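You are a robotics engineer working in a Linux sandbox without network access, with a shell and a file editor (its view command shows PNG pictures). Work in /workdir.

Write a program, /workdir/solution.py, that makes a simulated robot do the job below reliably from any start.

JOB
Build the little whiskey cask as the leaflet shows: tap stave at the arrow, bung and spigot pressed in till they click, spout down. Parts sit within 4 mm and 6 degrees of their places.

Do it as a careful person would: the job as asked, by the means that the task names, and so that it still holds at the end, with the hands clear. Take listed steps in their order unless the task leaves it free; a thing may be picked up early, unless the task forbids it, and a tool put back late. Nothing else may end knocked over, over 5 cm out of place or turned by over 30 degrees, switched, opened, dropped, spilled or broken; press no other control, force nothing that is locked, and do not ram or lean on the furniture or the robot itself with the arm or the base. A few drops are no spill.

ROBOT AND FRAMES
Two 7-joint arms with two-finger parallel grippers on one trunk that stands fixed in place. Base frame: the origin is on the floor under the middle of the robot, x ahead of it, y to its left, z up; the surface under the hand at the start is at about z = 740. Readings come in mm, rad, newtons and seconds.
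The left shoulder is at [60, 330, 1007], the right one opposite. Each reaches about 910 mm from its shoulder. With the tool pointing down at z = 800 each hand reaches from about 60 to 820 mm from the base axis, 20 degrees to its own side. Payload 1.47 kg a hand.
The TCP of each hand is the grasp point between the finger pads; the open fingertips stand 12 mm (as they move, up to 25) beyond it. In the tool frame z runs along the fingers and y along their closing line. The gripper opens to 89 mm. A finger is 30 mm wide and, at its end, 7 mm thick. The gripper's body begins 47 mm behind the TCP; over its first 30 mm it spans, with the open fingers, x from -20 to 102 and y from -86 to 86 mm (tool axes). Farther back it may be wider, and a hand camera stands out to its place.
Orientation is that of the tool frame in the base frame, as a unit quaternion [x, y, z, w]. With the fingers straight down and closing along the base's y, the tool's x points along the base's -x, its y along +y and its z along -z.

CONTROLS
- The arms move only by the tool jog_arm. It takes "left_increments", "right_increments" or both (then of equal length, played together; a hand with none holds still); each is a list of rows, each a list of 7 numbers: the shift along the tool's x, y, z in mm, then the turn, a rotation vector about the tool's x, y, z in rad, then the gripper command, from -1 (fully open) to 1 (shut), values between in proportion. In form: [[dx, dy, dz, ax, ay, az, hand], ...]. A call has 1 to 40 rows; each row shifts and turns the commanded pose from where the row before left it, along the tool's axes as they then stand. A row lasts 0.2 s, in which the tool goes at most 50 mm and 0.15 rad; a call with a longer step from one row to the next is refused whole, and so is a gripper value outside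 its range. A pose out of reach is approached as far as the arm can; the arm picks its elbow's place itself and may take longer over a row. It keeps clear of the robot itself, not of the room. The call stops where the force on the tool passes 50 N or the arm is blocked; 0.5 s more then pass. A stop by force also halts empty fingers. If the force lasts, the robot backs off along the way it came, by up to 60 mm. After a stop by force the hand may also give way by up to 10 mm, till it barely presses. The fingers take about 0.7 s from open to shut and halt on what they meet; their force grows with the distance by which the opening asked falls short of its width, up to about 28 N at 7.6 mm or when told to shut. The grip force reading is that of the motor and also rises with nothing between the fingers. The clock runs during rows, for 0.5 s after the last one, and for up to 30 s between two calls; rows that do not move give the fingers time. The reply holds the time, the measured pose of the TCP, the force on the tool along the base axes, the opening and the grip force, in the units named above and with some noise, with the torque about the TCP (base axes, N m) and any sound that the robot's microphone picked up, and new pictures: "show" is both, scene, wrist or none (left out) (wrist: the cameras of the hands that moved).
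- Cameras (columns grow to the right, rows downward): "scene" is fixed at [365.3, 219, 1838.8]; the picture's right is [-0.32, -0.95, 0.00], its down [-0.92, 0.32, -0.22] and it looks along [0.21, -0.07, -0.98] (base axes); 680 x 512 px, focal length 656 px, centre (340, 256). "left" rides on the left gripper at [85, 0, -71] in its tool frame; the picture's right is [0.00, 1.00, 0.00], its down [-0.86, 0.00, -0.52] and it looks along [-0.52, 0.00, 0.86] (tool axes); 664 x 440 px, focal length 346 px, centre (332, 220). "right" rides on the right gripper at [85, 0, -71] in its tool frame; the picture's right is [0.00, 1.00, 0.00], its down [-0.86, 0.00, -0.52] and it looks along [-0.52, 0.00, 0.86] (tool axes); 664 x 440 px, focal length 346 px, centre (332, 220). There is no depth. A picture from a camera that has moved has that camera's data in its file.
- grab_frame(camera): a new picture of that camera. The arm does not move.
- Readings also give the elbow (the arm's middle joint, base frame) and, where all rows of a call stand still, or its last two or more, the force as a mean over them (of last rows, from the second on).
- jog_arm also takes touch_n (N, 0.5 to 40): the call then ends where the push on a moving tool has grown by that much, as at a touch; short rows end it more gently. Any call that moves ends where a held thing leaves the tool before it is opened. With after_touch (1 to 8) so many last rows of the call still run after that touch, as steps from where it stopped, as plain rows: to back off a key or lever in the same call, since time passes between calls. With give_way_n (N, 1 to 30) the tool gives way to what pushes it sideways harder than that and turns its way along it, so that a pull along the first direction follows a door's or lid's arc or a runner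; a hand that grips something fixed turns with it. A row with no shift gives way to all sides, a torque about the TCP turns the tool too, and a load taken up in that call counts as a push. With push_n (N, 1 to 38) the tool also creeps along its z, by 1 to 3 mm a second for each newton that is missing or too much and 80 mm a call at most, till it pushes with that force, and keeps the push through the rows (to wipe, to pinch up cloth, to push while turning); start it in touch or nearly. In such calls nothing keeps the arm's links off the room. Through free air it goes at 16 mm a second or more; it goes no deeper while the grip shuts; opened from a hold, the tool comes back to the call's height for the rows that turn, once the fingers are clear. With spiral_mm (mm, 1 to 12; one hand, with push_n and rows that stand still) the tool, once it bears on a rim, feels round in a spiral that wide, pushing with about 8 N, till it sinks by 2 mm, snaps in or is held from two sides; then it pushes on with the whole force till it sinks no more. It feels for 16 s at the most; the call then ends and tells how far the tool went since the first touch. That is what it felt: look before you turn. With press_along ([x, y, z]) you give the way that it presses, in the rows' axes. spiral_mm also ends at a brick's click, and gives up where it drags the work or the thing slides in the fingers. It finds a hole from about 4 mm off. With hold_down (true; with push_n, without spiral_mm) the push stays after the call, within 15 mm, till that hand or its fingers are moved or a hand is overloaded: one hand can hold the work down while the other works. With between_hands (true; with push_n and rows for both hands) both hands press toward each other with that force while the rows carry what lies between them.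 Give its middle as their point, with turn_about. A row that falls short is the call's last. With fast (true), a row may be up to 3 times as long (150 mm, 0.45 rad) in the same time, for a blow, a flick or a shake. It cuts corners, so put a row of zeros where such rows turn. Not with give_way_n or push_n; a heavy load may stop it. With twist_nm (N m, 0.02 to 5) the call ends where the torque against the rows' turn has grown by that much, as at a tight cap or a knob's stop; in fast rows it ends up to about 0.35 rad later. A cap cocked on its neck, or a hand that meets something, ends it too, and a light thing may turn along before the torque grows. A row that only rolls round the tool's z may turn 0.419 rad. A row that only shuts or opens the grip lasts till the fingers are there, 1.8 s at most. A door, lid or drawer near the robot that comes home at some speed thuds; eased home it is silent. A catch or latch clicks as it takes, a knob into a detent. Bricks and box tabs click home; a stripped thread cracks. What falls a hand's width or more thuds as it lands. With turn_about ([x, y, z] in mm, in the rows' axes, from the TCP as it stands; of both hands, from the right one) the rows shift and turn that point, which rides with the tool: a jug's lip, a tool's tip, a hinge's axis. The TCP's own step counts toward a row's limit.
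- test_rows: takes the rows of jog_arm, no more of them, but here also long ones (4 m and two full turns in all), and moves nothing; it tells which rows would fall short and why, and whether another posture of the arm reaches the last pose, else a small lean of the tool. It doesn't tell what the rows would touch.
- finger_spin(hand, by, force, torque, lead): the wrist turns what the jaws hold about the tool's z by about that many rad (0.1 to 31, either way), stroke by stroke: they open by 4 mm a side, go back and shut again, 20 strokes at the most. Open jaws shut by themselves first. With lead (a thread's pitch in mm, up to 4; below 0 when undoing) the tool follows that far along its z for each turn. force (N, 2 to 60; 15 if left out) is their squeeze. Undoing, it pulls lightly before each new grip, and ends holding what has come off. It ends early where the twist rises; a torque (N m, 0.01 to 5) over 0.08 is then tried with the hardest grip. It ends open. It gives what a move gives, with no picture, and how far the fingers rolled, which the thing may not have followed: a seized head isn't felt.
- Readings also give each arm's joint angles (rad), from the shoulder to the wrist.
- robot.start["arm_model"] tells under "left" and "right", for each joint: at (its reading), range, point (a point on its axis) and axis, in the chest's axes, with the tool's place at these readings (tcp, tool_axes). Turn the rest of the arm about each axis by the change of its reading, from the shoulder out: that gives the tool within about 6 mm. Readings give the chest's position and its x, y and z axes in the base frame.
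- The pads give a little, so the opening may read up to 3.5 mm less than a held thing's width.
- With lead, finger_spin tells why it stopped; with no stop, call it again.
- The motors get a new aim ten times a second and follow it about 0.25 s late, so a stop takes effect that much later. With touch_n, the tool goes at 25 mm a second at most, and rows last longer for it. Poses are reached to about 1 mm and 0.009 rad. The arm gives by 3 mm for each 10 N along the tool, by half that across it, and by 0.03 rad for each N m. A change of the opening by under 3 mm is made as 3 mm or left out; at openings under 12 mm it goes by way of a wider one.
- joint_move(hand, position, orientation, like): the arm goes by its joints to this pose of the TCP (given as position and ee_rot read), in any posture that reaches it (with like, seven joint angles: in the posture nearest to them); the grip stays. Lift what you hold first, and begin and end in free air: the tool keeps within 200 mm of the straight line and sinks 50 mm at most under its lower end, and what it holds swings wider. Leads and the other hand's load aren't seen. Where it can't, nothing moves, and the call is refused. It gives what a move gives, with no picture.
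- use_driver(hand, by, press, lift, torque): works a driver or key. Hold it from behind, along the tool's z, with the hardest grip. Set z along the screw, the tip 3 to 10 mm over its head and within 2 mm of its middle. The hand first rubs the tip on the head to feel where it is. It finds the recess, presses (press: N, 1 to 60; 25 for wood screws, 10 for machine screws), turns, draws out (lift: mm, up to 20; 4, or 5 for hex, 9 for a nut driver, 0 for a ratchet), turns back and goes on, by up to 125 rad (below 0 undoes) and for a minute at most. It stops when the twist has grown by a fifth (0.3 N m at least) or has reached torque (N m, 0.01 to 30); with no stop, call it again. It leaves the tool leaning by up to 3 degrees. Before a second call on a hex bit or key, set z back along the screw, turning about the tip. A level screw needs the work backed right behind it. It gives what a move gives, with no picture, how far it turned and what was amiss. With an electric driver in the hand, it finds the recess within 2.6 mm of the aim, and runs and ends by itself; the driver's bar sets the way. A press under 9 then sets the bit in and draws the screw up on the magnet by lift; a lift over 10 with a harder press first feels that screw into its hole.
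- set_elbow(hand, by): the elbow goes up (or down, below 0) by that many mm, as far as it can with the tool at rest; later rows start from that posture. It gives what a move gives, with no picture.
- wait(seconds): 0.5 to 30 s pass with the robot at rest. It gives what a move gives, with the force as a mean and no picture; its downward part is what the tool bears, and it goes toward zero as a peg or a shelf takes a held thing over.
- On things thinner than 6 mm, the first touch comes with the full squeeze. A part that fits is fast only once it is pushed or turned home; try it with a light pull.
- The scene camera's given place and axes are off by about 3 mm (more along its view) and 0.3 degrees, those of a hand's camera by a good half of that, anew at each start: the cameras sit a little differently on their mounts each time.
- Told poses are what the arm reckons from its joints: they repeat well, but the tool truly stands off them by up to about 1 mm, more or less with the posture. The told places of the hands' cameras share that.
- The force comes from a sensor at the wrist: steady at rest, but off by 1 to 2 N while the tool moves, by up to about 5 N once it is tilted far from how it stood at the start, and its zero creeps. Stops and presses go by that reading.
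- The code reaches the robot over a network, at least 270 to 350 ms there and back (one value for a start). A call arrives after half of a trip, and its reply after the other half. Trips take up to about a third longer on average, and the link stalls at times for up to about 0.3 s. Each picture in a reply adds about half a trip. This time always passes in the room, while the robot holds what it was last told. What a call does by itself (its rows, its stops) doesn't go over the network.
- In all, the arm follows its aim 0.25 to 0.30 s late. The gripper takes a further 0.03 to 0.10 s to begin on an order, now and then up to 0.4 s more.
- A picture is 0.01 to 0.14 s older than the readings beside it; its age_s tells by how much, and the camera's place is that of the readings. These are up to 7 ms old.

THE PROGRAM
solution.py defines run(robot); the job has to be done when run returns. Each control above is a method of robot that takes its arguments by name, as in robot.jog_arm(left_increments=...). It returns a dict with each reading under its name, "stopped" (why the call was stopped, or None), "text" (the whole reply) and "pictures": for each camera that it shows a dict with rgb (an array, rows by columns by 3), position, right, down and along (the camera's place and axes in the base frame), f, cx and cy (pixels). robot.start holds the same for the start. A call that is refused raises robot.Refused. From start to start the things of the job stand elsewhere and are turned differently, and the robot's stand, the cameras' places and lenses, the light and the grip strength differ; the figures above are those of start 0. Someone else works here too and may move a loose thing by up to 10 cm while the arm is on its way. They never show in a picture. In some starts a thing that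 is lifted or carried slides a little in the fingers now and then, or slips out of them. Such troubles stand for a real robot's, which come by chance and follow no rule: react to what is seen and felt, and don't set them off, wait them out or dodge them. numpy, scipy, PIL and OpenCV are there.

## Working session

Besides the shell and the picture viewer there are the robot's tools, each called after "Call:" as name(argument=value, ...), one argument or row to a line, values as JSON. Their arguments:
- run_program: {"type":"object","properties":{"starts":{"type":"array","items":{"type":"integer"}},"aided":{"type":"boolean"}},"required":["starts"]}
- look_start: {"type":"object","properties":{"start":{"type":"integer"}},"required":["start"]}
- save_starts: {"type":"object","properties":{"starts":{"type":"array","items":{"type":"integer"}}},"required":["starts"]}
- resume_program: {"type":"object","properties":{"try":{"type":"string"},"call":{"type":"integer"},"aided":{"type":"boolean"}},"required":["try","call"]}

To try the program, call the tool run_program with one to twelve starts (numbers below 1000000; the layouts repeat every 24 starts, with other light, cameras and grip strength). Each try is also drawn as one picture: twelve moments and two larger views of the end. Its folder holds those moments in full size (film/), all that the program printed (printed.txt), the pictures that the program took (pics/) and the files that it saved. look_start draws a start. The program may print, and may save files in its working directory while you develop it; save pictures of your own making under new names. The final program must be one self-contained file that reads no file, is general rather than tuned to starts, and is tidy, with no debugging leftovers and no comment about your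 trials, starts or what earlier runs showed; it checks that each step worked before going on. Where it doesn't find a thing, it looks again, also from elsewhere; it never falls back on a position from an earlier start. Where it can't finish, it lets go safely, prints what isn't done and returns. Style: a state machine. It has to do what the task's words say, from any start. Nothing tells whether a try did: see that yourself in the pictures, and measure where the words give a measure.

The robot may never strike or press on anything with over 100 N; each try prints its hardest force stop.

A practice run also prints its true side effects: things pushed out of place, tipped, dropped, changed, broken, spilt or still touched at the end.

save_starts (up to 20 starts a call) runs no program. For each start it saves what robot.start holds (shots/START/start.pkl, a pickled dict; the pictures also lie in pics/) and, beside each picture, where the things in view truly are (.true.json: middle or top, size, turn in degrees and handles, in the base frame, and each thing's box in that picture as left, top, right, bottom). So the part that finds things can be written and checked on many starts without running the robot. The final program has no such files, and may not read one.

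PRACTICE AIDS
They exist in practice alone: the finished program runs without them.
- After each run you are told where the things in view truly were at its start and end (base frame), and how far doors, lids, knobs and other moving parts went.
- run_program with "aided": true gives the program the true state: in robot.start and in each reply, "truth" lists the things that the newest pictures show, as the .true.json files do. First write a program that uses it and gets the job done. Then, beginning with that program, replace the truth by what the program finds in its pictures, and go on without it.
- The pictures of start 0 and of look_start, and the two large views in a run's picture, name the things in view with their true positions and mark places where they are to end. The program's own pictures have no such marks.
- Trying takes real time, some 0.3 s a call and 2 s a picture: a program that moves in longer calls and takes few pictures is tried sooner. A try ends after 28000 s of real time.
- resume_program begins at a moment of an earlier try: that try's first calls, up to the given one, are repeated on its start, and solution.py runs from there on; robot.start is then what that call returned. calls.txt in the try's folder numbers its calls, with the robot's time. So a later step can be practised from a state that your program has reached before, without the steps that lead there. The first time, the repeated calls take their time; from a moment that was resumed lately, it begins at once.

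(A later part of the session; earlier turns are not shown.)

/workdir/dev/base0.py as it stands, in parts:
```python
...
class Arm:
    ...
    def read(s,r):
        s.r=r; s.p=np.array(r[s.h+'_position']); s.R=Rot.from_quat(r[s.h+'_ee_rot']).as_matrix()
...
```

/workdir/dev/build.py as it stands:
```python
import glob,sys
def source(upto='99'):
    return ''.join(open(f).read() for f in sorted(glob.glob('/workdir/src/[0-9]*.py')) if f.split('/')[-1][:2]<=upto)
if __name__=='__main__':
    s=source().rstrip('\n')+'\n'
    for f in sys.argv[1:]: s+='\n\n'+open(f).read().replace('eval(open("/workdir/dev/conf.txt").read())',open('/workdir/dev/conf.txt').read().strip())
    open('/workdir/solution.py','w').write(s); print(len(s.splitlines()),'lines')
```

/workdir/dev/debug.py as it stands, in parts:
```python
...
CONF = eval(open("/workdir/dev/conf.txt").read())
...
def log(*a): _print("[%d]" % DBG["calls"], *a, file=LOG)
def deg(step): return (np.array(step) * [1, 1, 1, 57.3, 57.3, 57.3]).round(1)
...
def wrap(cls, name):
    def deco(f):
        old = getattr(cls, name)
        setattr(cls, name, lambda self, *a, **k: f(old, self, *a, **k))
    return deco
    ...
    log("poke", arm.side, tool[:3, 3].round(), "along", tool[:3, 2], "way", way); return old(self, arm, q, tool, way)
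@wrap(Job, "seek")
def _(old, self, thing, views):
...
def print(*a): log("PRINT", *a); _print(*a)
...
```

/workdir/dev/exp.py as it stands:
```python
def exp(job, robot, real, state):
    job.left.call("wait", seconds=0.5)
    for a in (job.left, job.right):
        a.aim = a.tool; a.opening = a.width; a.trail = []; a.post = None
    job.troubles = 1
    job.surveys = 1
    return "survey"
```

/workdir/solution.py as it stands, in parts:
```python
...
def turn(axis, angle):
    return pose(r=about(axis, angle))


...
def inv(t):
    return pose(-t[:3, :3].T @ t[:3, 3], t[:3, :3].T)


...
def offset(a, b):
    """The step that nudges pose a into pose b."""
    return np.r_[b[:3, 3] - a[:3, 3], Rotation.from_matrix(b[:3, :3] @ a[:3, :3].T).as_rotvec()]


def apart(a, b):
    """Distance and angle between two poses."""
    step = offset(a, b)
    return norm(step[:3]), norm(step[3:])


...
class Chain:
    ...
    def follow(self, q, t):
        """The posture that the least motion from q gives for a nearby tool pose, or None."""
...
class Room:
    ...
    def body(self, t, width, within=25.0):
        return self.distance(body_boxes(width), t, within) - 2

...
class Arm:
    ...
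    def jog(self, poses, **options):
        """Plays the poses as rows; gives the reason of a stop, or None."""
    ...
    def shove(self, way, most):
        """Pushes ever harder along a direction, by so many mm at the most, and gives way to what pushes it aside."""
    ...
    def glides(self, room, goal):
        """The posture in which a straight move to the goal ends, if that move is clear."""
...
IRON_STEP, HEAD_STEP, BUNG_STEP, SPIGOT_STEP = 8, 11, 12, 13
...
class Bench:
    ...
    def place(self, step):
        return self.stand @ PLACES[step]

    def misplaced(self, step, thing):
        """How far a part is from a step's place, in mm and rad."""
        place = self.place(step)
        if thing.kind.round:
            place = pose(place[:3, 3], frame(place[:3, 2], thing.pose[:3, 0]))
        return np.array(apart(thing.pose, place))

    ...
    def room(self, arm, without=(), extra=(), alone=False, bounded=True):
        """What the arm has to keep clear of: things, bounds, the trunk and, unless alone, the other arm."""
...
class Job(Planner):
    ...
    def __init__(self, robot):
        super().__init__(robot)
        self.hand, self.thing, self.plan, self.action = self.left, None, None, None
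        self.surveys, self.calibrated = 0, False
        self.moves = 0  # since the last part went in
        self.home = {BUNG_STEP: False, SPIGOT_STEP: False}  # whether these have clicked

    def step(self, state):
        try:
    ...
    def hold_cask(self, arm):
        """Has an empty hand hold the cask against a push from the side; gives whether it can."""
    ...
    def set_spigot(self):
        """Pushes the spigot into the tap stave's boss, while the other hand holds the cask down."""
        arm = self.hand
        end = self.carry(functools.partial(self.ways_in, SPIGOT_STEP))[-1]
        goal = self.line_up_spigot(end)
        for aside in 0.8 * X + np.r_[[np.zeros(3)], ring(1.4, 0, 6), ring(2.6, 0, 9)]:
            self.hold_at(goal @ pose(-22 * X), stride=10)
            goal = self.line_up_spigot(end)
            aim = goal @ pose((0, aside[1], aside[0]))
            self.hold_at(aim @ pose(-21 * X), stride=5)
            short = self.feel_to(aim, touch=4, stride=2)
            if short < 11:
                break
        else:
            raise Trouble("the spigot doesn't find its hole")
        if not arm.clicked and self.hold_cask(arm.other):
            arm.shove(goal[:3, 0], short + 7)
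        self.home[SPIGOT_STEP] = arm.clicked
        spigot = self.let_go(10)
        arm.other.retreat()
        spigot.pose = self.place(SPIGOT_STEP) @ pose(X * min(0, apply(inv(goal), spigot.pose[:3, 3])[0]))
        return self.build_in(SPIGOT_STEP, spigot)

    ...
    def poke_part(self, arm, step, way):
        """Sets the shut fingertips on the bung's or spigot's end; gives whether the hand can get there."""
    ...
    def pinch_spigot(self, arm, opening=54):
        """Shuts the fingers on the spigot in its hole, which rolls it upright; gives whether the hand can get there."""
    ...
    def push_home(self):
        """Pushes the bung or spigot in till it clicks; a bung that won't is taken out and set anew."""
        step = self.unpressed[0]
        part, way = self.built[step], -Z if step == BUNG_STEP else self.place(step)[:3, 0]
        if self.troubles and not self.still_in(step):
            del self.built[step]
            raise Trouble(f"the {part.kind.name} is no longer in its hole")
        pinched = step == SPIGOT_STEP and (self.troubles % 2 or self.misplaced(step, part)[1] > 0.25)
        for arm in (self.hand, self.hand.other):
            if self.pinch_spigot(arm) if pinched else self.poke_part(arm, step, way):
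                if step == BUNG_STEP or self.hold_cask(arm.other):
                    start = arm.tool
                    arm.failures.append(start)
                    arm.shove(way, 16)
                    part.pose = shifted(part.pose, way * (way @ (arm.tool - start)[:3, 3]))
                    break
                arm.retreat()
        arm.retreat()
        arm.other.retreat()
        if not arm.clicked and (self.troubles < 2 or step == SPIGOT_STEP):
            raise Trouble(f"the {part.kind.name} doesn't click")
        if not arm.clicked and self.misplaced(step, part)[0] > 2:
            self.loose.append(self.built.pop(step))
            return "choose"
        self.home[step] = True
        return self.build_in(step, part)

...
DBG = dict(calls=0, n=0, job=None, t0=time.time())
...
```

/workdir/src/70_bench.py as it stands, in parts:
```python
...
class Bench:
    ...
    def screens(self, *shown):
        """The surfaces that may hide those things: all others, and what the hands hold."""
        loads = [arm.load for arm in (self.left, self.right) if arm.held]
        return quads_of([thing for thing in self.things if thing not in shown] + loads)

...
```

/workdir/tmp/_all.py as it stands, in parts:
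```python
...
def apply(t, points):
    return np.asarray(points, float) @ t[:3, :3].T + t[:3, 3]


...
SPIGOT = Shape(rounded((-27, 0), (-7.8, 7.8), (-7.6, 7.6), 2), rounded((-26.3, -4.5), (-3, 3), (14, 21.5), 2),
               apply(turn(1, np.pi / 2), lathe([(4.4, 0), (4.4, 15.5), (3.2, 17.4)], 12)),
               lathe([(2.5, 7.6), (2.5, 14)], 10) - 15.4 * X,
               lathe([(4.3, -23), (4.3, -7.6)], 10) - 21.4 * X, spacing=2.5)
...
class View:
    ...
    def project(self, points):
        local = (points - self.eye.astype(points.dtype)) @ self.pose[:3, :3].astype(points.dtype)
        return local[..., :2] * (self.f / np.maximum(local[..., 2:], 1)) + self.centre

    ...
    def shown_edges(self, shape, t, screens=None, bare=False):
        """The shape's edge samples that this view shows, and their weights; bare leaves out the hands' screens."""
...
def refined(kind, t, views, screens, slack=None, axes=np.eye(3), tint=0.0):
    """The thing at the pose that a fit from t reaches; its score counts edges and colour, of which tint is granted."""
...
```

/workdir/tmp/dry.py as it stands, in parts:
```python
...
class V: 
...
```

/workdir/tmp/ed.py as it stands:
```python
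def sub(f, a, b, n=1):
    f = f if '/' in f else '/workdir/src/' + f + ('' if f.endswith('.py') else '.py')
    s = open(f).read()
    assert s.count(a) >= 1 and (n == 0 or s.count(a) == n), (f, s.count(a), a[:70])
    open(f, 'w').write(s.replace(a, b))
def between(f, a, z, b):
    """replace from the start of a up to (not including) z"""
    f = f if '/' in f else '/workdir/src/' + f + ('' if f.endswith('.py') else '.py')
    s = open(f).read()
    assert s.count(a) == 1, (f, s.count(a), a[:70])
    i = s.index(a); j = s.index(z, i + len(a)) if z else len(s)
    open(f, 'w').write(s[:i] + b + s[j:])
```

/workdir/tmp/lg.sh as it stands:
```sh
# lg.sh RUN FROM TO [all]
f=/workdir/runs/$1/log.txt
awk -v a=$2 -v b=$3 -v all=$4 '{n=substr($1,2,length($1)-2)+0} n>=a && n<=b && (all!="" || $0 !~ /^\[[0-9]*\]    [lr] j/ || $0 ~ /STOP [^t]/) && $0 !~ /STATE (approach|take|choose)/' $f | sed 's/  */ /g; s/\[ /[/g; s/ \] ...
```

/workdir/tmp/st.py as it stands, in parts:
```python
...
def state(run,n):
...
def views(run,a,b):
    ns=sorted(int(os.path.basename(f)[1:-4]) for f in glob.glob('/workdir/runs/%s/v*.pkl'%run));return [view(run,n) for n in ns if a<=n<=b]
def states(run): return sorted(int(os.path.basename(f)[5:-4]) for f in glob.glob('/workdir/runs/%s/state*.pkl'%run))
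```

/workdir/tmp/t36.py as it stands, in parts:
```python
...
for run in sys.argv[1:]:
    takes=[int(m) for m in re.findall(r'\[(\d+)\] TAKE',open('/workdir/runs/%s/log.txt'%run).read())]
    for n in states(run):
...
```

```bash
cd /workdir; ls runs/035_start509/film; grep -c . runs/035_start509/log.txt; grep "STOP [^t]" runs/035_start509/log.txt | cut -c1-160; grep -E "STATE|PRINT|RESUME|stand moved" runs/035_start509/log.txt | head -12 | cut -c1-140; head -3 runs/035_start509/calls.txt; tail -1 runs/035_start509/calls.txt
```

```text
00_0s.png
01_81s.png
02_152s.png
03_269s.png
04_421s.png
05_653s.png
06_945s.png
07_1168s.png
08_1443s.png
09_1869s.png
10_2350s.png
11_2748s.png
441
[860] STATE survey built 14 real 1162
[885] STATE push_home built 14 real 1200
[892] PRINT push_home: the spigot is no longer in its hole
[892] STATE recover built 13 real 1213
[892] STATE survey built 13 real 1213
[932] STATE choose built 13 real 1285
[932] PRINT choose: no spigot can be taken
[932] STATE recover built 13 real 1359
[932] STATE survey built 13 real 1359
[956] STATE choose built 13 real 1402
[956] PRINT choose: no spigot can be taken
[956] STATE recover built 13 real 1472
1 1.6 s joint_move
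2 1.9 s grab_frame
3 4.1 s joint_move
1368 2747.8 s grab_frame
```

View /workdir/runs/035_start509/film.png

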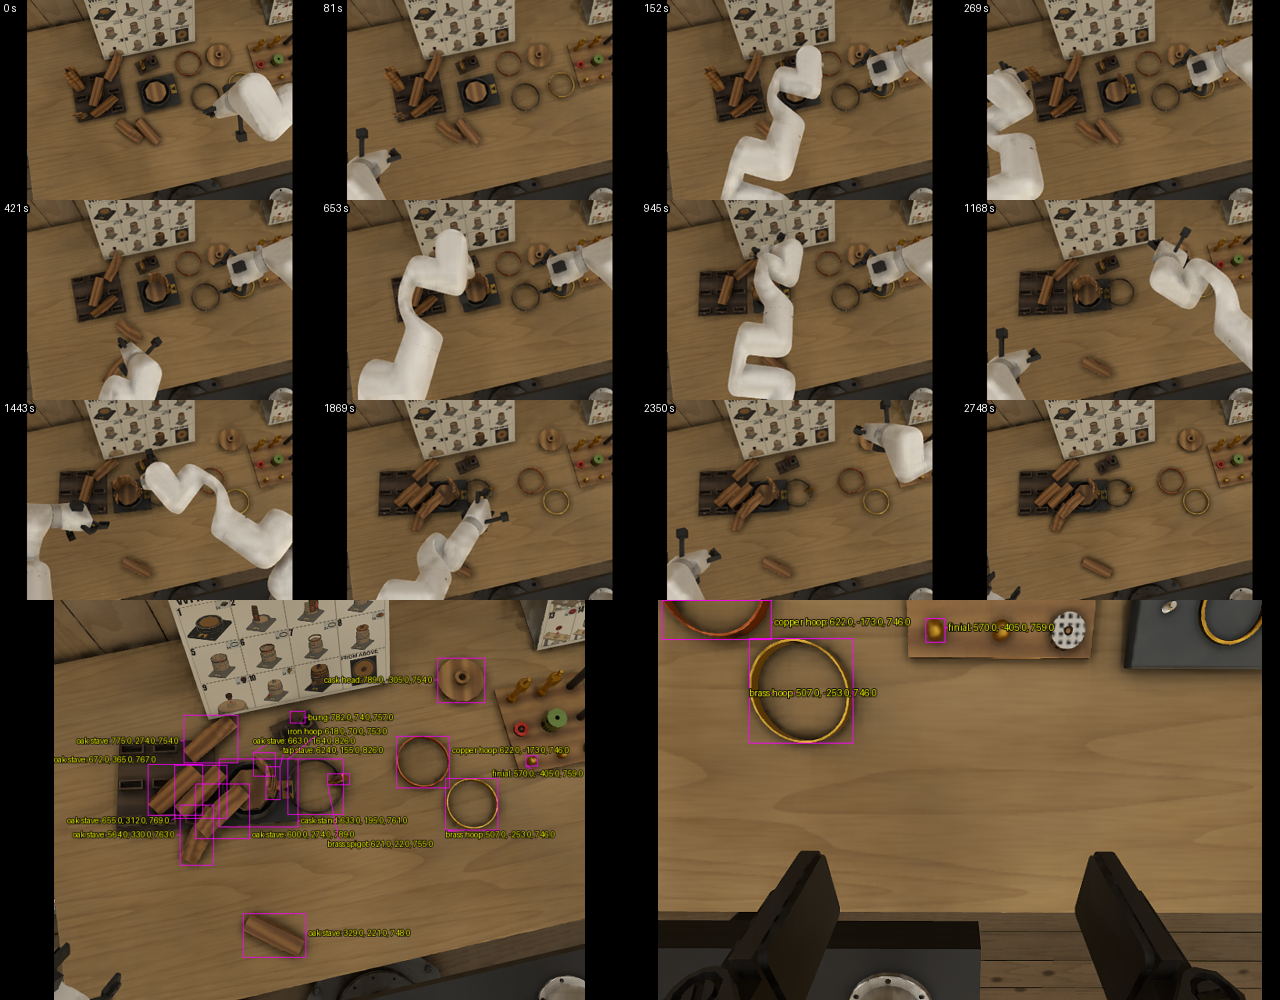

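```bash
cd /workdir; wc -l tmp/o1.txt tmp/o2.txt | head -2; echo old; grep -v "ok 8 bad \[\] strays 0" tmp/o1.txt | cut -c1-100; echo new; grep -v "ok 8 bad \[\] strays 0" tmp/o2.txt | cut -c1-100; pgrep -f t78 | wc -l; cat tmp/t78.py | head -40
```

```text
  48 tmp/o1.txt
  48 tmp/o2.txt
old
034_start508 ok 6 bad [] strays 1644 min 0.56 25s
032_start498 ok 7 bad [] strays 3899 min 0.55 28s
032_start496 ok 6 bad [] strays 8159 min 0.50 33s
032_start485 ok 7 bad [(8, np.float64(0.55))] strays 0 min 0.55 24s
032_start484 ok 5 bad [] strays 3997 min 0.52 27s
029_start473 ok 6 bad [] strays 5530 min 0.53 30s
029_start460 ok 5 bad [(7, np.float64(0.55)), (12, np.float64(0.58))] strays 2928 min 0.55 35s
028_start468 ok 7 bad [] strays 3426 min 0.68 31s
028_start463 ok 7 bad [] strays 896 min 0.62 31s
027_start450 ok 6 bad [] strays 5035 min 0.61 34s
027_start443 ok 7 bad [(15, np.float64(0.52))] strays 0 min 0.52 30s
027_start440 ok 2 bad [] strays 13904 min 0.52 38s
027_start439 ok 7 bad [] strays 916 min 0.51 36s
026_start431 ok 7 bad [] strays 5238 min 0.51 40s
new
032_start498 ok 7 bad [] strays 4013 min 0.54 31s
032_start496 ok 6 bad [] strays 8249 min 0.54 29s
032_start494 ok 7 bad [] strays 2954 min 0.54 41s
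032_start484 ok 5 bad [(8, np.float64(0.6))] strays 5754 min 0.52 29s
029_start473 ok 6 bad [] strays 5551 min 0.53 31s
028_start463 ok 7 bad [] strays 1030 min 0.62 29s
027_start445 ok 7 bad [] strays 2561 min 0.66 43s
027_start440 ok 2 bad [] strays 14057 min 0.53 42s
027_start437 ok 7 bad [] strays 3665 min 0.56 37s
0
"""first surveys of debug runs: staves found, with and without the glare colour"""
from st import *
import _all
if sys.argv[1]=='old': del OAK[1]
runs=sorted(os.path.basename(r) for r in glob.glob('/workdir/runs/03[0-4]_*')+glob.glob('/workdir/runs/02[6-9]_*') if glob.glob(r+'/v00[23].pkl'))[::-1]
seen=set()
for run in runs[int(sys.argv[2]):int(sys.argv[3])]:
    s=int(run.split('start')[1]); lay=s%24
    if s in seen: continue
    seen.add(s)
    V=views(run,0,27)[:11]
    j=Job(Fake()); t0=time.time()
    try: j.find_fixed(V)
    except Exception as e: print(run,e); continue
    for n in [k for k in PARTS if k!='oak stave']: _all.PARTS.pop(n)
    j.find_loose(V)
    T=np.array([x['centre'] for x in tr(lay,'oak stave')+tr(lay,'tap stave')])
    d=[(norm(T-t.middle).min(),t) for t in j.loose]
    print(run,'ok',sum(x<7 for x,_ in d),'bad',[(round(x),round(t.score,2)) for x,t in d if x>=7],'strays',len(j.strays),'min %.2f'%min(t.score for t in j.loose),'%.0fs'%(time.time()-t0),flush=True)
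```

```bash
cd /workdir; python3 - <<'E'
import sys; sys.path.insert(0,'tmp')
from ed import *
sub('/workdir/dev/debug.py','''@wrap(Job, "seek")''','''@wrap(Job, "let_go")
def _(old, self, *a, **k):
    arm = self.hand
    if CONF.get("roll") and arm.held.kind.name == "spigot" and self.action.final and not arm.clicked and apart(arm.load.pose, self.place(SPIGOT_STEP))[0] < 14:
        load = arm.load.pose
        for r in (CONF["roll"], -CONF["roll"]):
            t = load @ turn(0, r) @ inv(arm.held.pose)
            if arm.glides(self.room(arm, alone=True), t) is not None or arm.chain.follow(arm.q, t) is not None and self.room(arm, alone=True).body(t, 26) > 5:
                arm.jog([load @ turn(0, r * s) @ inv(arm.held.pose) for s in np.linspace(0.1, 1, 10)]); log("PRINT rolled", r); break
    return old(self, *a, **k)
@wrap(Job, "pinch_spigot")
def _(old, self, arm, *a):
    log("pinch", arm.side, "spigot", deg(offset(self.place(SPIGOT_STEP), self.built[SPIGOT_STEP].pose))); ok = old(self, arm, *a); log("PRINT pinch", arm.side, ok); return ok
@wrap(Job, "seek")''')
sub('/workdir/dev/debug.py','''    return old(self, *a, **k)
@wrap(Job, "pinch''','''    thing = old(self, *a, **k)
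    return thing
@wrap(Job, "pinch''')
E
echo 'dict(poke=1, roll=0.65)' > dev/conf.txt; python3 dev/build.py dev/debug.py; python3 -c "import ast;ast.parse(open('solution.py').read())"; awk 'length>120{print FILENAME": "FNR}' src/*.py; df -h /workdir | tail -1
```

```text
3211 lines
/dev/vda        252G   25G   58G  30% /
```

Call:
run_program(
  starts=[506,508,509,514,515,516],
)

```text
start 506: the program ran to its end; ended at 1882 s after 1027 calls; force stops 0; side effects: none; picture: runs/036_start506/film.png
truly, at the start (base frame, mm): cask stand middle [572.0, 73.0, 761.0], turned 97.0 degrees; tap stave middle [566.0, 357.0, 808.0], turned -90.0 degrees; oak stave middle [607.0, 320.0, 808.0], turned -117.0 degrees; oak stave middle [663.0, 241.0, 769.0], turned -90.0 degrees; oak stave middle [647.0, 455.0, 748.0], turned 69.0 degrees; oak stave middle [760.0, 280.0, 765.0], turned 73.0 degrees; oak stave middle [713.0, 201.0, 754.0], turned -46.0 degrees; oak stave middle [873.0, 311.0, 802.0], turned 46.0 degrees; oak stave middle [814.0, 321.0, 749.0], turned -31.0 degrees; iron hoop middle [551.0, -110.0, 746.0], turned -90.0 degrees; copper hoop middle [729.0, -107.0, 746.0], turned -99.0 degrees; brass hoop middle [487.0, -268.0, 746.0], turned 56.0 degrees; cask head middle [722.0, -269.0, 754.0], turned 122.0 degrees; bung middle [804.0, 13.0, 752.0], turned -164.0 degrees; brass spigot middle [726.0, 82.0, 773.0], turned -91.0 degrees; finial middle [570.0, -405.0, 759.0], turned -90.0 degrees
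truly, at the end (base frame, mm): cask stand middle [571.0, 73.0, 761.0], turned 97.0 degrees; tap stave middle [612.0, 78.0, 826.0], turned 97.0 degrees; oak stave middle [591.0, 112.0, 826.0], turned 141.0 degrees; oak stave middle [507.0, 67.0, 826.0], turned -85.0 degrees; oak stave middle [519.0, 105.0, 826.0], turned -130.0 degrees; oak stave middle [554.0, 123.0, 826.0], turned -174.0 degrees; iron hoop middle [559.0, 72.0, 840.0], turned -165.0 degrees; copper hoop middle [559.0, 72.0, 860.0], turned -111.0 degrees; brass hoop middle [559.0, 72.0, 881.0], turned 4.0 degrees; cask head middle [557.0, 72.0, 896.0], turned -101.0 degrees; bung middle [557.0, 72.0, 911.0], turned 48.0 degrees; brass spigot middle [627.0, 80.0, 806.0], turned 97.0 degrees; finial middle [570.0, -405.0, 759.0], turned -90.0 degrees; finial middle [570.0, -475.0, 759.0], turned -90.0 degrees; spreader disc middle [570.0, -545.0, 753.0], turned -90.0 degrees; plain pillar middle [645.0, -545.0, 798.0], turned -90.0 degrees
set_stave: the stave met something on its way down
set_stave: the oak stave slipped out of the left hand
set_hoop: the brass hoop slipped out of the right hand
set_head: the head slipped out of the right hand
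set_down: the spigot slipped out of the left hand
The cask is built.
END done built 14 calls 1027

start 508: the program ran to its end; ended at 1525 s after 874 calls; force stops 0; side effects: none; picture: runs/036_start508/film.png
truly, at the start (base frame, mm): cask stand middle [587.0, 58.0, 761.0], turned -94.0 degrees; tap stave middle [423.0, 366.0, 808.0], turned -70.0 degrees; oak stave middle [400.0, 262.0, 749.0], turned -174.0 degrees; oak stave middle [404.0, 188.0, 755.0], turned 105.0 degrees; oak stave middle [510.0, 515.0, 748.0], turned -165.0 degrees; oak stave middle [493.0, 309.0, 754.0], turned -162.0 degrees; oak stave middle [615.0, 251.0, 754.0], turned 1.0 degrees; oak stave middle [566.0, 526.0, 748.0], turned 13.0 degrees; oak stave middle [780.0, 243.0, 802.0], turned 63.0 degrees; iron hoop middle [573.0, -130.0, 746.0], turned 1.0 degrees; copper hoop middle [729.0, -110.0, 746.0], turned -81.0 degrees; brass hoop middle [399.0, -237.0, 746.0], turned -123.0 degrees; cask head middle [694.0, -270.0, 754.0], turned -9.0 degrees; bung middle [705.0, 27.0, 752.0], turned 179.0 degrees; brass spigot middle [754.0, 144.0, 773.0], turned -79.0 degrees; finial middle [570.0, -405.0, 759.0], turned -90.0 degrees
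truly, at the end (base frame, mm): cask stand middle [588.0, 59.0, 761.0], turned -94.0 degrees; tap stave middle [548.0, 61.0, 826.0], turned -94.0 degrees; oak stave middle [606.0, 109.0, 826.0], turned 175.0 degrees; oak stave middle [568.0, 97.0, 826.0], turned -140.0 degrees; oak stave middle [640.0, 91.0, 826.0], turned 130.0 degrees; iron hoop middle [600.0, 58.0, 840.0], turned -100.0 degrees; copper hoop middle [600.0, 58.0, 860.0], turned -98.0 degrees; brass hoop middle [601.0, 58.0, 881.0], turned -77.0 degrees; cask head middle [600.0, 57.0, 896.0], turned -54.0 degrees; bung middle [600.0, 57.0, 910.0], turned 132.0 degrees; brass spigot middle [532.0, 62.0, 806.0], turned -94.0 degrees; finial middle [570.0, -405.0, 759.0], turned -90.0 degrees; finial middle [570.0, -475.0, 759.0], turned -90.0 degrees; stave holder middle [526.0, 327.0, 750.0], turned -70.0 degrees; spreader disc middle [570.0, -545.0, 753.0], turned -90.0 degrees; plain pillar middle [645.0, -545.0, 798.0], turned -90.0 degrees
push_home: the spigot doesn't click
The cask is built.
END done built 14 calls 874

start 509: the program ran to its end; ended at 1950 s after 1042 calls; force stops 0; side effects: none; picture: runs/036_start509/film.png
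truly, at the start (base frame, mm): cask stand middle [620.0, 65.0, 761.0], turned 2.0 degrees; tap stave middle [578.0, 397.0, 808.0], turned -92.0 degrees; oak stave middle [463.0, 147.0, 748.0], turned -60.0 degrees; oak stave middle [483.0, 223.0, 748.0], turned 129.0 degrees; oak stave middle [727.0, 399.0, 807.0], turned -75.0 degrees; oak stave middle [676.0, 325.0, 769.0], turned 65.0 degrees; oak stave middle [606.0, 304.0, 767.0], turned -142.0 degrees; oak stave middle [754.0, 397.0, 809.0], turned -90.0 degrees; oak stave middle [771.0, 235.0, 764.0], turned -126.0 degrees; iron hoop middle [556.0, -129.0, 746.0], turned -67.0 degrees; copper hoop middle [722.0, -95.0, 746.0], turned -91.0 degrees; brass hoop middle [575.0, -296.0, 746.0], turned -7.0 degrees; cask head middle [727.0, -233.0, 754.0], turned 169.0 degrees; bung middle [782.0, 74.0, 757.0], turned -173.0 degrees; brass spigot middle [753.0, 111.0, 773.0], turned -78.0 degrees; finial middle [570.0, -405.0, 759.0], turned -90.0 degrees
truly, at the end (base frame, mm): cask stand middle [620.0, 66.0, 761.0], turned 2.0 degrees; tap stave middle [621.0, 25.0, 826.0], turned 2.0 degrees; oak stave middle [657.0, 115.0, 826.0], turned 135.0 degrees; oak stave middle [620.0, 130.0, 826.0], turned -179.0 degrees; oak stave middle [583.0, 115.0, 826.0], turned -134.0 degrees; oak stave middle [568.0, 78.0, 826.0], turned -89.0 degrees; oak stave middle [583.0, 42.0, 826.0], turned -44.0 degrees; iron hoop middle [620.0, 79.0, 840.0], turned -76.0 degrees; copper hoop middle [620.0, 79.0, 860.0], turned -70.0 degrees; brass hoop middle [619.0, 79.0, 881.0], turned 40.0 degrees; cask head middle [618.0, 80.0, 896.0], turned 177.0 degrees; bung middle [618.0, 80.0, 910.0], turned 129.0 degrees; brass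 spigot middle [622.0, 10.0, 806.0], turned 2.0 degrees; finial middle [570.0, -405.0, 759.0], turned -90.0 degrees; finial middle [570.0, -475.0, 759.0], turned -90.0 degrees; spreader disc middle [570.0, -545.0, 753.0], turned -90.0 degrees
take: the oak stave slipped out of the left hand
take: the brass hoop slipped out of the right hand
push_home: the spigot doesn't click
The cask is built.
END done built 14 calls 1039

start 514: the program ran to its end; ended at 1660 s after 944 calls; force stops 0; side effects: none; picture: runs/036_start514/film.png
truly, at the start (base frame, mm): cask stand middle [563.0, 83.0, 761.0], turned -93.0 degrees; tap stave middle [566.0, 357.0, 808.0], turned -90.0 degrees; oak stave middle [484.0, 290.0, 748.0], turned 88.0 degrees; oak stave middle [485.0, 238.0, 748.0], turned 79.0 degrees; oak stave middle [648.0, 357.0, 808.0], turned -90.0 degrees; oak stave middle [648.0, 285.0, 808.0], turned -90.0 degrees; oak stave middle [612.0, 239.0, 754.0], turned 2.0 degrees; oak stave middle [587.0, 448.0, 748.0], turned -124.0 degrees; oak stave middle [840.0, 400.0, 748.0], turned -55.0 degrees; iron hoop middle [493.0, -112.0, 746.0], turned 10.0 degrees; copper hoop middle [682.0, -120.0, 746.0], turned -74.0 degrees; brass hoop middle [474.0, -291.0, 746.0], turned -83.0 degrees; cask head middle [888.0, -216.0, 754.0], turned -108.0 degrees; bung middle [729.0, 17.0, 754.0], turned -107.0 degrees; brass spigot middle [723.0, 121.0, 773.0], turned -91.0 degrees
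truly, at the end (base frame, mm): cask stand middle [564.0, 83.0, 761.0], turned -93.0 degrees; tap stave middle [523.0, 84.0, 826.0], turned -93.0 degrees; oak stave middle [615.0, 116.0, 826.0], turned 131.0 degrees; oak stave middle [539.0, 46.0, 826.0], turned -48.0 degrees; oak stave middle [543.0, 121.0, 826.0], turned -138.0 degrees; oak stave middle [581.0, 134.0, 826.0], turned 176.0 degrees; iron hoop middle [576.0, 82.0, 840.0], turned -58.0 degrees; copper hoop middle [576.0, 82.0, 860.0], turned -100.0 degrees; brass hoop middle [576.0, 82.0, 881.0], turned -145.0 degrees; cask head middle [575.0, 82.0, 896.0], turned -5.0 degrees; bung middle [575.0, 82.0, 910.0], turned 114.0 degrees; brass spigot middle [508.0, 85.0, 806.0], turned -93.0 degrees; finial middle [570.0, -405.0, 759.0], turned -90.0 degrees; finial middle [570.0, -475.0, 759.0], turned -90.0 degrees; spreader disc middle [570.0, -545.0, 753.0], turned -90.0 degrees; plain pillar middle [645.0, -545.0, 798.0], turned -90.0 degrees
take: the brass hoop slipped out of the right hand
push_home: the spigot doesn't click
The cask is built.
END done built 14 calls 940

start 515: the program ran to its end; ended at 1444 s after 836 calls; force stops 0; side effects: none; picture: runs/036_start515/film.png
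truly, at the start (base frame, mm): cask stand middle [557.0, 153.0, 761.0], turned -87.0 degrees; tap stave middle [557.0, 458.0, 808.0], turned -90.0 degrees; oak stave middle [452.0, 347.0, 802.0], turned -87.0 degrees; oak stave middle [635.0, 379.0, 768.0], turned -33.0 degrees; oak stave middle [600.0, 476.0, 803.0], turned 91.0 degrees; oak stave middle [654.0, 519.0, 749.0], turned -128.0 degrees; oak stave middle [714.0, 245.0, 748.0], turned -89.0 degrees; oak stave middle [728.0, 457.0, 808.0], turned -90.0 degrees; oak stave middle [777.0, 347.0, 748.0], turned -179.0 degrees; iron hoop middle [580.0, 0.0, 746.0], turned -90.0 degrees; copper hoop middle [729.0, 11.0, 746.0], turned -102.0 degrees; brass hoop middle [480.0, -161.0, 746.0], turned 140.0 degrees; cask head middle [798.0, -182.0, 754.0], turned -78.0 degrees; bung middle [806.0, 140.0, 751.0], turned -21.0 degrees; brass spigot middle [762.0, 174.0, 773.0], turned -102.0 degrees; finial middle [570.0, -305.0, 759.0], turned -90.0 degrees
truly, at the end (base frame, mm): cask stand middle [559.0, 153.0, 761.0], turned -87.0 degrees; tap stave middle [518.0, 150.0, 826.0], turned -87.0 degrees; oak stave middle [575.0, 102.0, 826.0], turned 4.0 degrees; oak stave middle [606.0, 192.0, 826.0], turned 138.0 degrees; oak stave middle [569.0, 205.0, 826.0], turned -178.0 degrees; oak stave middle [533.0, 188.0, 826.0], turned -131.0 degrees; iron hoop middle [571.0, 153.0, 840.0], turned -157.0 degrees; copper hoop middle [571.0, 153.0, 860.0], turned -87.0 degrees; brass hoop middle [571.0, 153.0, 881.0], turned -124.0 degrees; cask head middle [570.0, 152.0, 896.0], turned -74.0 degrees; bung middle [570.0, 152.0, 910.0], turned -38.0 degrees; brass spigot middle [503.0, 149.0, 806.0], turned -87.0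 degrees; finial middle [570.0, -375.0, 759.0], turned -90.0 degrees; spreader disc middle [570.0, -445.0, 753.0], turned -90.0 degrees; plain pillar middle [645.0, -445.0, 798.0], turned -90.0 degrees; finial middle [570.0, -305.0, 759.0], turned -90.0 degrees
take: the head isn't between the fingers as it should be
push_home: the spigot doesn't click
The cask is built.
END done built 14 calls 836

start 516: the program ran to its end; ended at 1652 s after 954 calls; force stops 0; side effects: none; picture: runs/036_start516/film.png
truly, at the start (base frame, mm): cask stand middle [592.0, 60.0, 761.0], turned -90.0 degrees; tap stave middle [566.0, 357.0, 808.0], turned -90.0 degrees; oak stave middle [429.0, 243.0, 748.0], turned -158.0 degrees; oak stave middle [531.0, 171.0, 749.0], turned 58.0 degrees; oak stave middle [497.0, 413.0, 748.0], turned 90.0 degrees; oak stave middle [615.0, 304.0, 754.0], turned -178.0 degrees; oak stave middle [648.0, 213.0, 808.0], turned -90.0 degrees; oak stave middle [693.0, 292.0, 754.0], turned -4.0 degrees; oak stave middle [738.0, 174.0, 753.0], turned -6.0 degrees; iron hoop middle [405.0, 4.0, 746.0], turned -23.0 degrees; copper hoop middle [697.0, -91.0, 746.0], turned -90.0 degrees; brass hoop middle [608.0, -286.0, 746.0], turned 91.0 degrees; cask head middle [781.0, -271.0, 754.0], turned -118.0 degrees; bung middle [740.0, -16.0, 757.0], turned 148.0 degrees; brass spigot middle [759.0, 69.0, 773.0], turned -78.0 degrees; stave holder middle [650.0, 285.0, 750.0], turned -90.0 degrees
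truly, at the end (base frame, mm): cask stand middle [593.0, 60.0, 761.0], turned -90.0 degrees; tap stave middle [553.0, 61.0, 826.0], turned -90.0 degrees; oak stave middle [607.0, 9.0, 826.0], turned 0.0 degrees; oak stave middle [608.0, 112.0, 826.0], turned 178.0 degrees; oak stave middle [570.0, 23.0, 826.0], turned -45.0 degrees; oak stave middle [571.0, 99.0, 826.0], turned -136.0 degrees; oak stave middle [644.0, 96.0, 826.0], turned 134.0 degrees; iron hoop middle [606.0, 60.0, 840.0], turned -12.0 degrees; copper hoop middle [606.0, 60.0, 860.0], turned -155.0 degrees; brass hoop middle [606.0, 60.0, 881.0], turned 24.0 degrees; cask head middle [605.0, 59.0, 896.0], turned -137.0 degrees; bung middle [605.0, 59.0, 910.0], turned 167.0 degrees; brass spigot middle [537.0, 60.0, 806.0], turned -90.0 degrees; finial middle [570.0, -405.0, 759.0], turned -90.0 degrees; finial middle [570.0, -475.0, 759.0], turned -90.0 degrees; spreader disc middle [570.0, -545.0, 753.0], turned -90.0 degrees
take: the oak stave slipped out of the left hand
take: the fingers met something on the way to the brass hoop
push_home: the spigot doesn't click
The cask is built.
END done built 14 calls 950
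```

```bash
cd /workdir; for r in runs/036_*; do echo == $r; a=$(grep "STATE set_spigot" $r/log.txt | tail -1 | sed 's/^\[\([0-9]*\)\].*/\1/'); W=150 bash tmp/lg.sh $(basename $r) $a 9999 | grep -E "PRINT|pinch|hold|refit|heard|STATE push|poke" ; grep "heard=" $r/log.txt | tail -1 | sed 's/  */ /g' | cut -c1-150; done
```

```text
== runs/036_start506
[978] PRINT rolled 0.65
[980] STATE push_home built 14 real 1999
[985] refit spigot True 0.47 [628.8 83.2 810.3] tilt 25.3 [1.1 1.6 1.7 2. 2.5 -1.1] 
[985] pinch left spigot [2.6 3.8 4.4 -24.8 5. 0.8]
[992] PRINT pinch left True
[993] poke right [531. 36. 919.] along [0.23 0.41 -0.88] way [-0. -0. -1.]
[999] hold right True
[1027] PRINT The cask is built.
[1007] l jog_ 1 [643.5 83.5 829.9] w 15.9 F [28. 1.5 -1.5] t 1851.6 heard=snap
== runs/036_start508
[758] PRINT rolled 0.65
[760] STATE push_home built 14 real 1609
[761] poke left [484. 68. 813.] along [0.86 -0.3 -0.41] way [1. -0.07 0.]
[769] poke right [598. 57. 949.] along [0. 0. -1.] way [-0. -0. -1.]
[777] hold right True
[800] PRINT push_home: the spigot doesn't click
[827] holder 0.69 [756. 118. 754.] tilt 0
[827] STATE push_home built 14 real 1841
[833] refit spigot True 0.63 [530. 62.3 806.7] tilt 34.2 [-0.2 0. -0.2 0.3 0.8 0.] 
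[833] pinch left spigot [-1.2 -0.1 0. 34.1 -2.5 -2.1]
[839] PRINT pinch left True
[840] poke right [601. 51. 949.] along [-0.23 0.41 -0.88] way [-0. -0. -1.]
[848] hold right True
[874] PRINT The cask is built.
[854] l jog_ 1 [515.4 62.9 829. ] w 16.0 F [-14.7 2.5 2.8] t 1492.8 heard=snap
== runs/036_start509
[892] PRINT rolled -0.65
[894] STATE push_home built 14 real 1982
[895] poke left [615. -32. 822.] along [0.39 0.57 -0.72] way [-0.04 1. 0.]
[902] hold right False
[904] poke right [623. -38. 813.] along [-0.04 0.88 -0.47] way [-0.04 1. 0.]
[910] poke left [619. 76. 949.] along [0. 0. -1.] way [-0. -0. -1.]
[918] hold left True
[941] PRINT push_home: the spigot doesn't click
[967] holder 0.66 [757. 86. 754.] tilt 0
[967] STATE push_home built 14 real 2230
[973] refit spigot True 0.61 [623. 7.5 805.8] tilt 38.3 [-0. -2.3 -0.1 -0.3 -0.1 0.4] 
[973] pinch left spigot [0.9 -1.4 -0.8 1.8 -38.3 0.9]
[981] PRINT pinch left True
[982] hold right False
[984] pinch right spigot [0.9 -1.4 -0.8 1.8 -38.3 0.9]
[993] PRINT pinch right True
[994] poke left [619. 82. 949.] along [0. -0.47 -0.88] way [-0. -0. -1.]
[1002] hold left True
[1039] PRINT The cask is built.
[1018] r jog_ 1 [622.5 -5.3 829.1] w 15.9 F [ 5.5 -29.2 0.4] t 1914.5 heard=snap stops so far=1
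== runs/036_start514
[826] PRINT rolled 0.65
[828] STATE push_home built 14 real 1684
[829] poke left [461. 91. 813.] along [0.87 -0.28 -0.41] way [1. -0.05 0.]
[836] poke right [575. 82. 949.] along [0. 0. -1.] way [-0. -0. -1.]
[844] hold right True
[865] PRINT push_home: the spigot doesn't click
[893] holder 0.64 [721. 95. 754.] tilt 0
[893] STATE push_home built 14 real 1904
[898] refit spigot True 0.61 [506.7 84.1 806.8] tilt 38.2 [-0.1 -0.2 -0.1 -0.2 0.4 -0.2] 
[898] pinch left spigot [-1.1 -1.8 0.5 37.7 -6.5 -1.9]
[904] PRINT pinch left True
[905] poke right [578. 76. 949.] along [-0.23 0.41 -0.88] way [-0. -0. -1.]
[911] hold right True
[940] PRINT The cask is built.
[919] l jog_ 1 [494. 86.5 829. ] w 16.0 F [-20.6 2.2 2.2] t 1625.6 heard=snap
== runs/036_start515
[712] PRINT rolled 0.65
[714] STATE push_home built 14 real 1488
[715] poke left [456. 143. 813.] along [0.87 0.29 -0.41] way [1. 0.06 0.]
[723] poke right [577. 157. 952.] along [0.21 0.12 -0.97] way [-0. -0. -1.]
[731] hold right True
[754] PRINT push_home: the spigot doesn't click
[781] holder 0.67 [755. 149. 754.] tilt 0
[781] STATE push_home built 14 real 1703
[785] refit spigot True 0.60 [502. 148.5 807.4] tilt 41.8 [-0. 0. 0. 0. -0. 0.] 
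[785] pinch left spigot [-0.1 -0.9 1.2 41.7 -2.8 -0.1]
[791] PRINT pinch left True
[792] poke right [572. 148. 949.] along [-0.23 0.41 -0.88] way [-0. -0. -1.]
[799] hold right True
[836] PRINT The cask is built.
[812] l jog_ 1 [492.8 148.7 829.9] w 16.1 F [-29.4 -1.4 1.4] t 1400.8 heard=snap
== runs/036_start516
[838] PRINT rolled 0.65
[840] STATE push_home built 14 real 1743
[841] poke left [490. 64. 813.] along [0.88 -0.23 -0.41] way [1. 0. -0.]
[849] poke right [605. 61. 949.] along [0. 0. -1.] way [-0. -0. -1.]
[856] hold right True
[878] PRINT push_home: the spigot doesn't click
[905] recheck holder True [762. 46. 754.] [-0.7 0.5 -0. -0. 0. -0.6]
[905] holder 0.68 [762. 46. 754.] tilt 0
[905] STATE push_home built 14 real 1952
[910] refit spigot True 0.47 [537.7 62. 804.3] tilt 36.1 [-0.1 -0.1 0.1 0.1 -0.1 -0.4] 
[910] pinch left spigot [0.1 0.6 -2.7 35.7 4.9 0.4]
[916] PRINT pinch left True
[917] poke right [608. 56. 949.] along [-0.23 0.41 -0.88] way [-0. -0. -1.]
[923] hold right True
[950] PRINT The cask is built.
[930] l jog_ 1 [523.8 61. 828.9] w 16.1 F [-21.4 2.1 3.2] t 1620.0 heard=snap
```

```bash
cd /workdir/tmp; cat > t81.py <<'E'
"""final roll of the spigot in debug runs, by how it was pushed"""
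from st import *
import re
for run in sorted(os.path.basename(r) for r in glob.glob('/workdir/runs/03[0-6]_*')+glob.glob('/workdir/runs/02[5-9]_*') if glob.glob(r+'/state*.pkl')):
    L=open('/workdir/runs/%s/log.txt'%run).read()
    if 'The cask is built' not in L: continue
    tail=L[L.rindex('STATE set_spigot'):] if 'STATE set_spigot' in L else ''
    if not tail: continue
    how='pinch' if 'PRINT pinch' in tail else 'poke' if 'STATE push_home' in tail else 'grip'
    first=tail.split('STATE push_home')[0]
    why='' if how=='grip' else 'nohold' if 'hold right True' not in first and 'hold left True' not in first else 'slid'
    n=int(re.findall(r'\[(\d+)\] STATE inspect',L)[-1])
    j,_=state(run,n); V=views(run,n,9999)
    sp=j.built[13]; pl=j.place(13)
    best=max((refined(sp.kind,pl@turn(0,r),V,j.screens(sp),(2,2,2,0.2,0.01,0.01),pl[:3,:3]) for r in (0,0.2,-0.2)),key=lambda t:t.score)
    print(run,how,why,'%.2f'%best.score,'roll %.1f'%np.degrees(Rotation.from_matrix((inv(pl)@best.pose)[:3,:3]).as_rotvec()[0]),flush=True)
E
SEE=1 timeout 550 python3 t81.py > o3.txt 2>&1; awk '{print $2,$3~/^0/?"":$3}' o3.txt | sort | uniq -c; grep -v " grip " o3.txt; grep " grip " o3.txt | awk '{printf "%s(%s) ", $NF,$3}'
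```

```text
     43 grip 
      6 pinch nohold
      3 poke nohold
      4 poke slid
026_start411 poke slid 0.59 roll 0.5
026_start427 poke slid 0.58 roll 2.8
026_start430 poke slid 0.62 roll -0.4
027_start437 poke nohold 0.51 roll -2.2
032_start485 poke nohold 0.62 roll -1.3
034_start509 poke nohold 0.66 roll -9.2
034_start513 poke slid 0.53 roll 2.4
036_start506 pinch nohold 0.34 roll 2.6
036_start508 pinch nohold 0.61 roll 15.9
036_start509 pinch nohold 0.46 roll 1.9
036_start514 pinch nohold 0.52 roll 0.8
036_start515 pinch nohold 0.56 roll 0.1
036_start516 pinch nohold 0.55 roll -2.9
1.7(0.64) 2.0(0.58) 3.8(0.63) -0.1(0.62) 1.0(0.67) 4.3(0.65) 1.6(0.56) 1.6(0.45) 4.4(0.31) 18.9(0.66) 1.1(0.47) 1.3(0.60) 1.5(0.61) 0.2(0.66) 3.8(0.62) 0.7(0.52) 1.7(0.66) 1.0(0.57) -2.0(0.64) 7.0(0.38) 4.6(0.55) 2.3(0.65) 3.5(0.66) 1.0(0.67) 2.3(0.54) -0.7(0.30) 0.6(0.63) -1.4(0.63) 3.8(0.60) 13.4(0.58) 1.0(0.63) 14.5(0.60) 5.1(0.64) 0.9(0.61) 2.6(0.44) 1.4(0.56) -3.7(0.61) 1.9(0.70) 5.4(0.63) -2.1(0.25) -4.6(0.54) 5.5(0.65) 7.0(0.61) 
```

```bash
cd /workdir/tmp; awk '$NF>6||$NF<-6' o3.txt; cat > t82.py <<'E'
from st import *
import re
ims=[]
for run in sys.argv[1:]:
    L=open('/workdir/runs/%s/log.txt'%run).read()
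    n=int(re.findall(r'\[(\d+)\] STATE inspect',L)[-1])
    j,_=state(run,n); V=views(run,n,9999); pl=j.place(13); sp=j.built[13]
    row=[]
    for v in (V[0],V[-1]):
        c=v.project(apply(pl,(-10,0,0))); k=8; h=25
        im=cv2.getRectSubPix(np.ascontiguousarray(v.rgb[...,::-1]),(2*h,2*h),(float(c[0]),float(c[1])))
        im=cv2.resize((255*(im/255.)**.7).astype(np.uint8),None,fx=k,fy=k,interpolation=cv2.INTER_CUBIC)
        kk,w=v.shown_edges(SPIGOT,pl)
        for p in (v.project(apply(pl,SPIGOT.points[kk]))-c+h)*k: cv2.circle(im,tuple(np.round(p).astype(int).tolist()),1,(0,255,0),-1)
        row.append(im)
    ims.append(np.vstack(row))
cv2.imwrite('m.png',np.hstack(ims))
E
SEE=1 timeout 300 python3 t82.py $(awk '$NF>9||$NF<-9{print $1}' o3.txt)
```

```text
026_start412 grip  0.66 roll 18.9
027_start446 grip  0.38 roll 7.0
028_start464 grip  0.58 roll 13.4
032_start484 grip  0.60 roll 14.5
034_start509 poke nohold 0.66 roll -9.2
034_start512 grip  0.61 roll 7.0
036_start508 pinch nohold 0.61 roll 15.9
```

View /workdir/tmp/m.png

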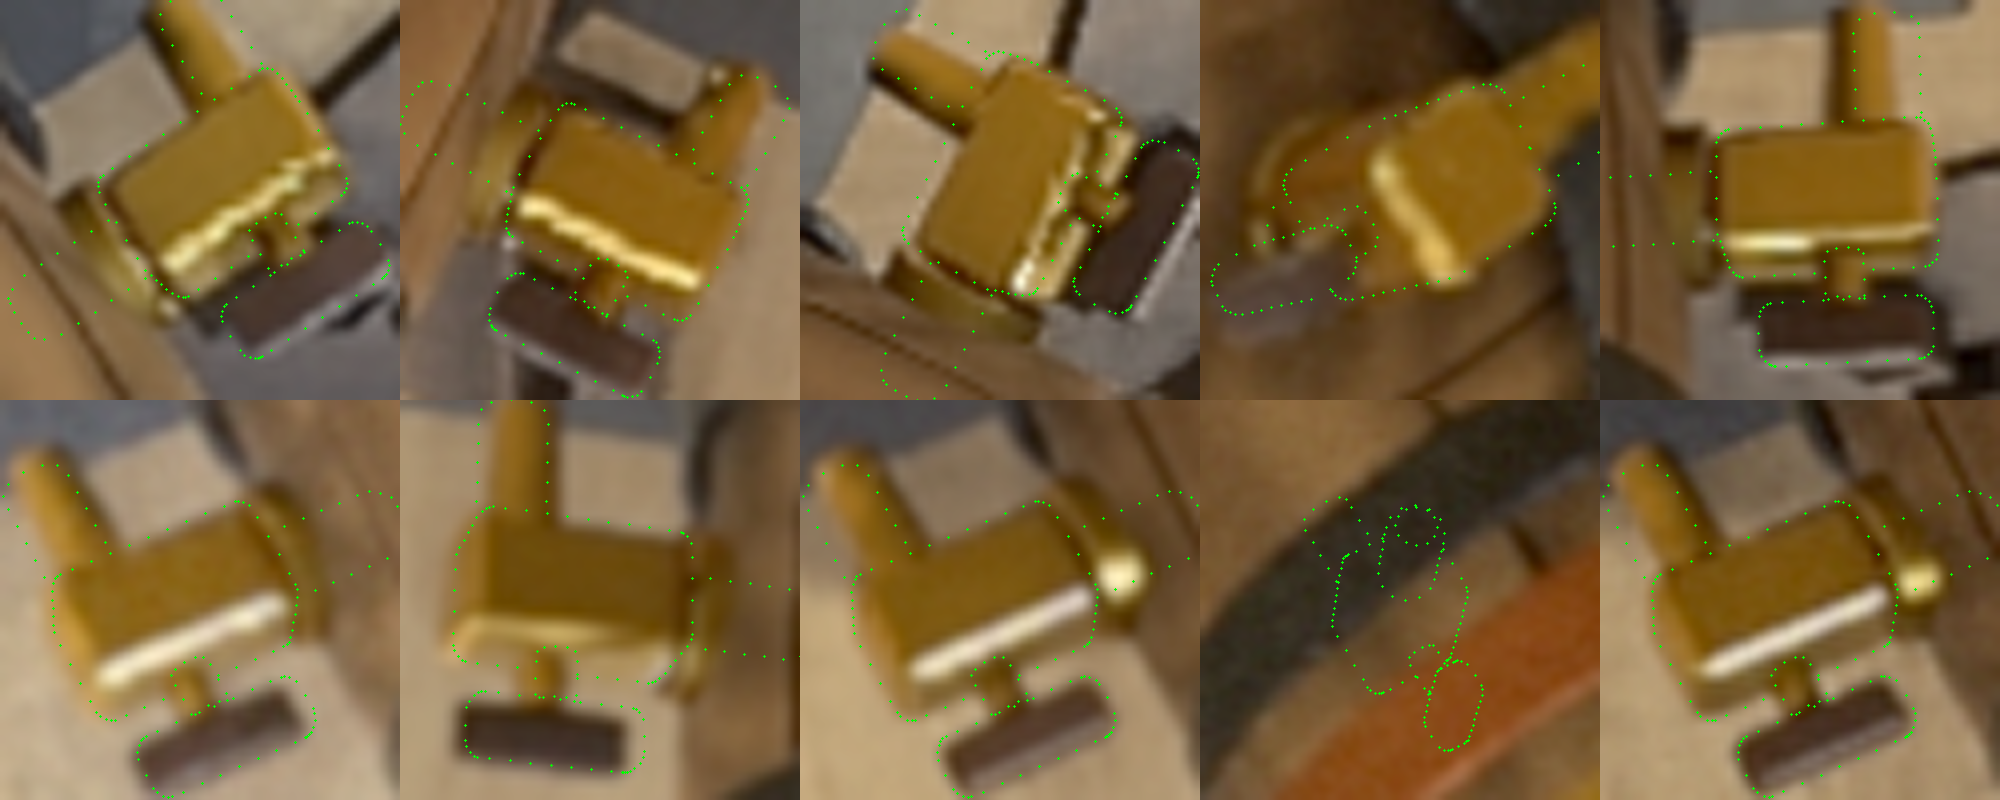

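```bash
cd /workdir/tmp; cat > e91.py <<'E'
from ed import *
sub('80_job','''        self.home = {BUNG_STEP: False, SPIGOT_STEP: False}  # whether these have clicked
''','''        self.home = {BUNG_STEP: False, SPIGOT_STEP: False}  # whether these have clicked
        self.pinched = False  # whether the spigot was between the fingers when it was last pushed
''')
sub('80_job','''        if not arm.clicked and self.hold_cask(arm.other):
            arm.shove(goal[:3, 0], short + 7)
''','''        self.pinched = not arm.clicked and self.hold_cask(arm.other)
        if self.pinched:
            arm.shove(goal[:3, 0], short + 7)
''')
sub('80_job','''        pinched = step == SPIGOT_STEP and (self.troubles % 2 or self.misplaced(step, part)[1] > 0.25)
        for arm in (self.hand, self.hand.other):
            if self.pinch_spigot(arm) if pinched else self.poke_part(arm, step, way):
''','''        # Between the fingers the spigot may slide, and under their tips it may roll: so the two take turns.
        self.pinched = step == SPIGOT_STEP and not self.pinched
        for arm in (self.hand, self.hand.other):
            if self.pinch_spigot(arm) if self.pinched else self.poke_part(arm, step, way):
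''')
E
python3 e91.py; cd ..; echo 'dict()' > dev/conf.txt; python3 dev/build.py; awk 'length>120' solution.py | wc -l; python3 -c "import ast;ast.parse(open('solution.py').read())"; sed -n '/    def push_home/,/    def inspect/p' solution.py; rm -rf tmp/src_037; cp -r src tmp/src_037; cp solution.py tmp/solution_037.py; grep -c "DBG\|debug" solution.py
```

```text
3041 lines
0
    def push_home(self):
        """Pushes the bung or spigot in till it clicks; a bung that won't is taken out and set anew."""
        step = self.unpressed[0]
        part, way = self.built[step], -Z if step == BUNG_STEP else self.place(step)[:3, 0]
        if self.troubles and not self.still_in(step):
            del self.built[step]
            raise Trouble(f"the {part.kind.name} is no longer in its hole")
        # Between the fingers the spigot may slide, and under their tips it may roll: so the two take turns.
        self.pinched = step == SPIGOT_STEP and not self.pinched
        for arm in (self.hand, self.hand.other):
            if self.pinch_spigot(arm) if self.pinched else self.poke_part(arm, step, way):
                if step == BUNG_STEP or self.hold_cask(arm.other):
                    start = arm.tool
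                    arm.failures.append(start)
                    arm.shove(way, 16)
                    part.pose = shifted(part.pose, way * (way @ (arm.tool - start)[:3, 3]))
                    break
                arm.retreat()
        arm.retreat()
        arm.other.retreat()
        if not arm.clicked and (self.troubles < 2 or step == SPIGOT_STEP):
            raise Trouble(f"the {part.kind.name} doesn't click")
        if not arm.clicked and self.misplaced(step, part)[0] > 2:
            self.loose.append(self.built.pop(step))
            return "choose"
        self.home[step] = True
        return self.build_in(step, part)

    def inspect(self):
0
```

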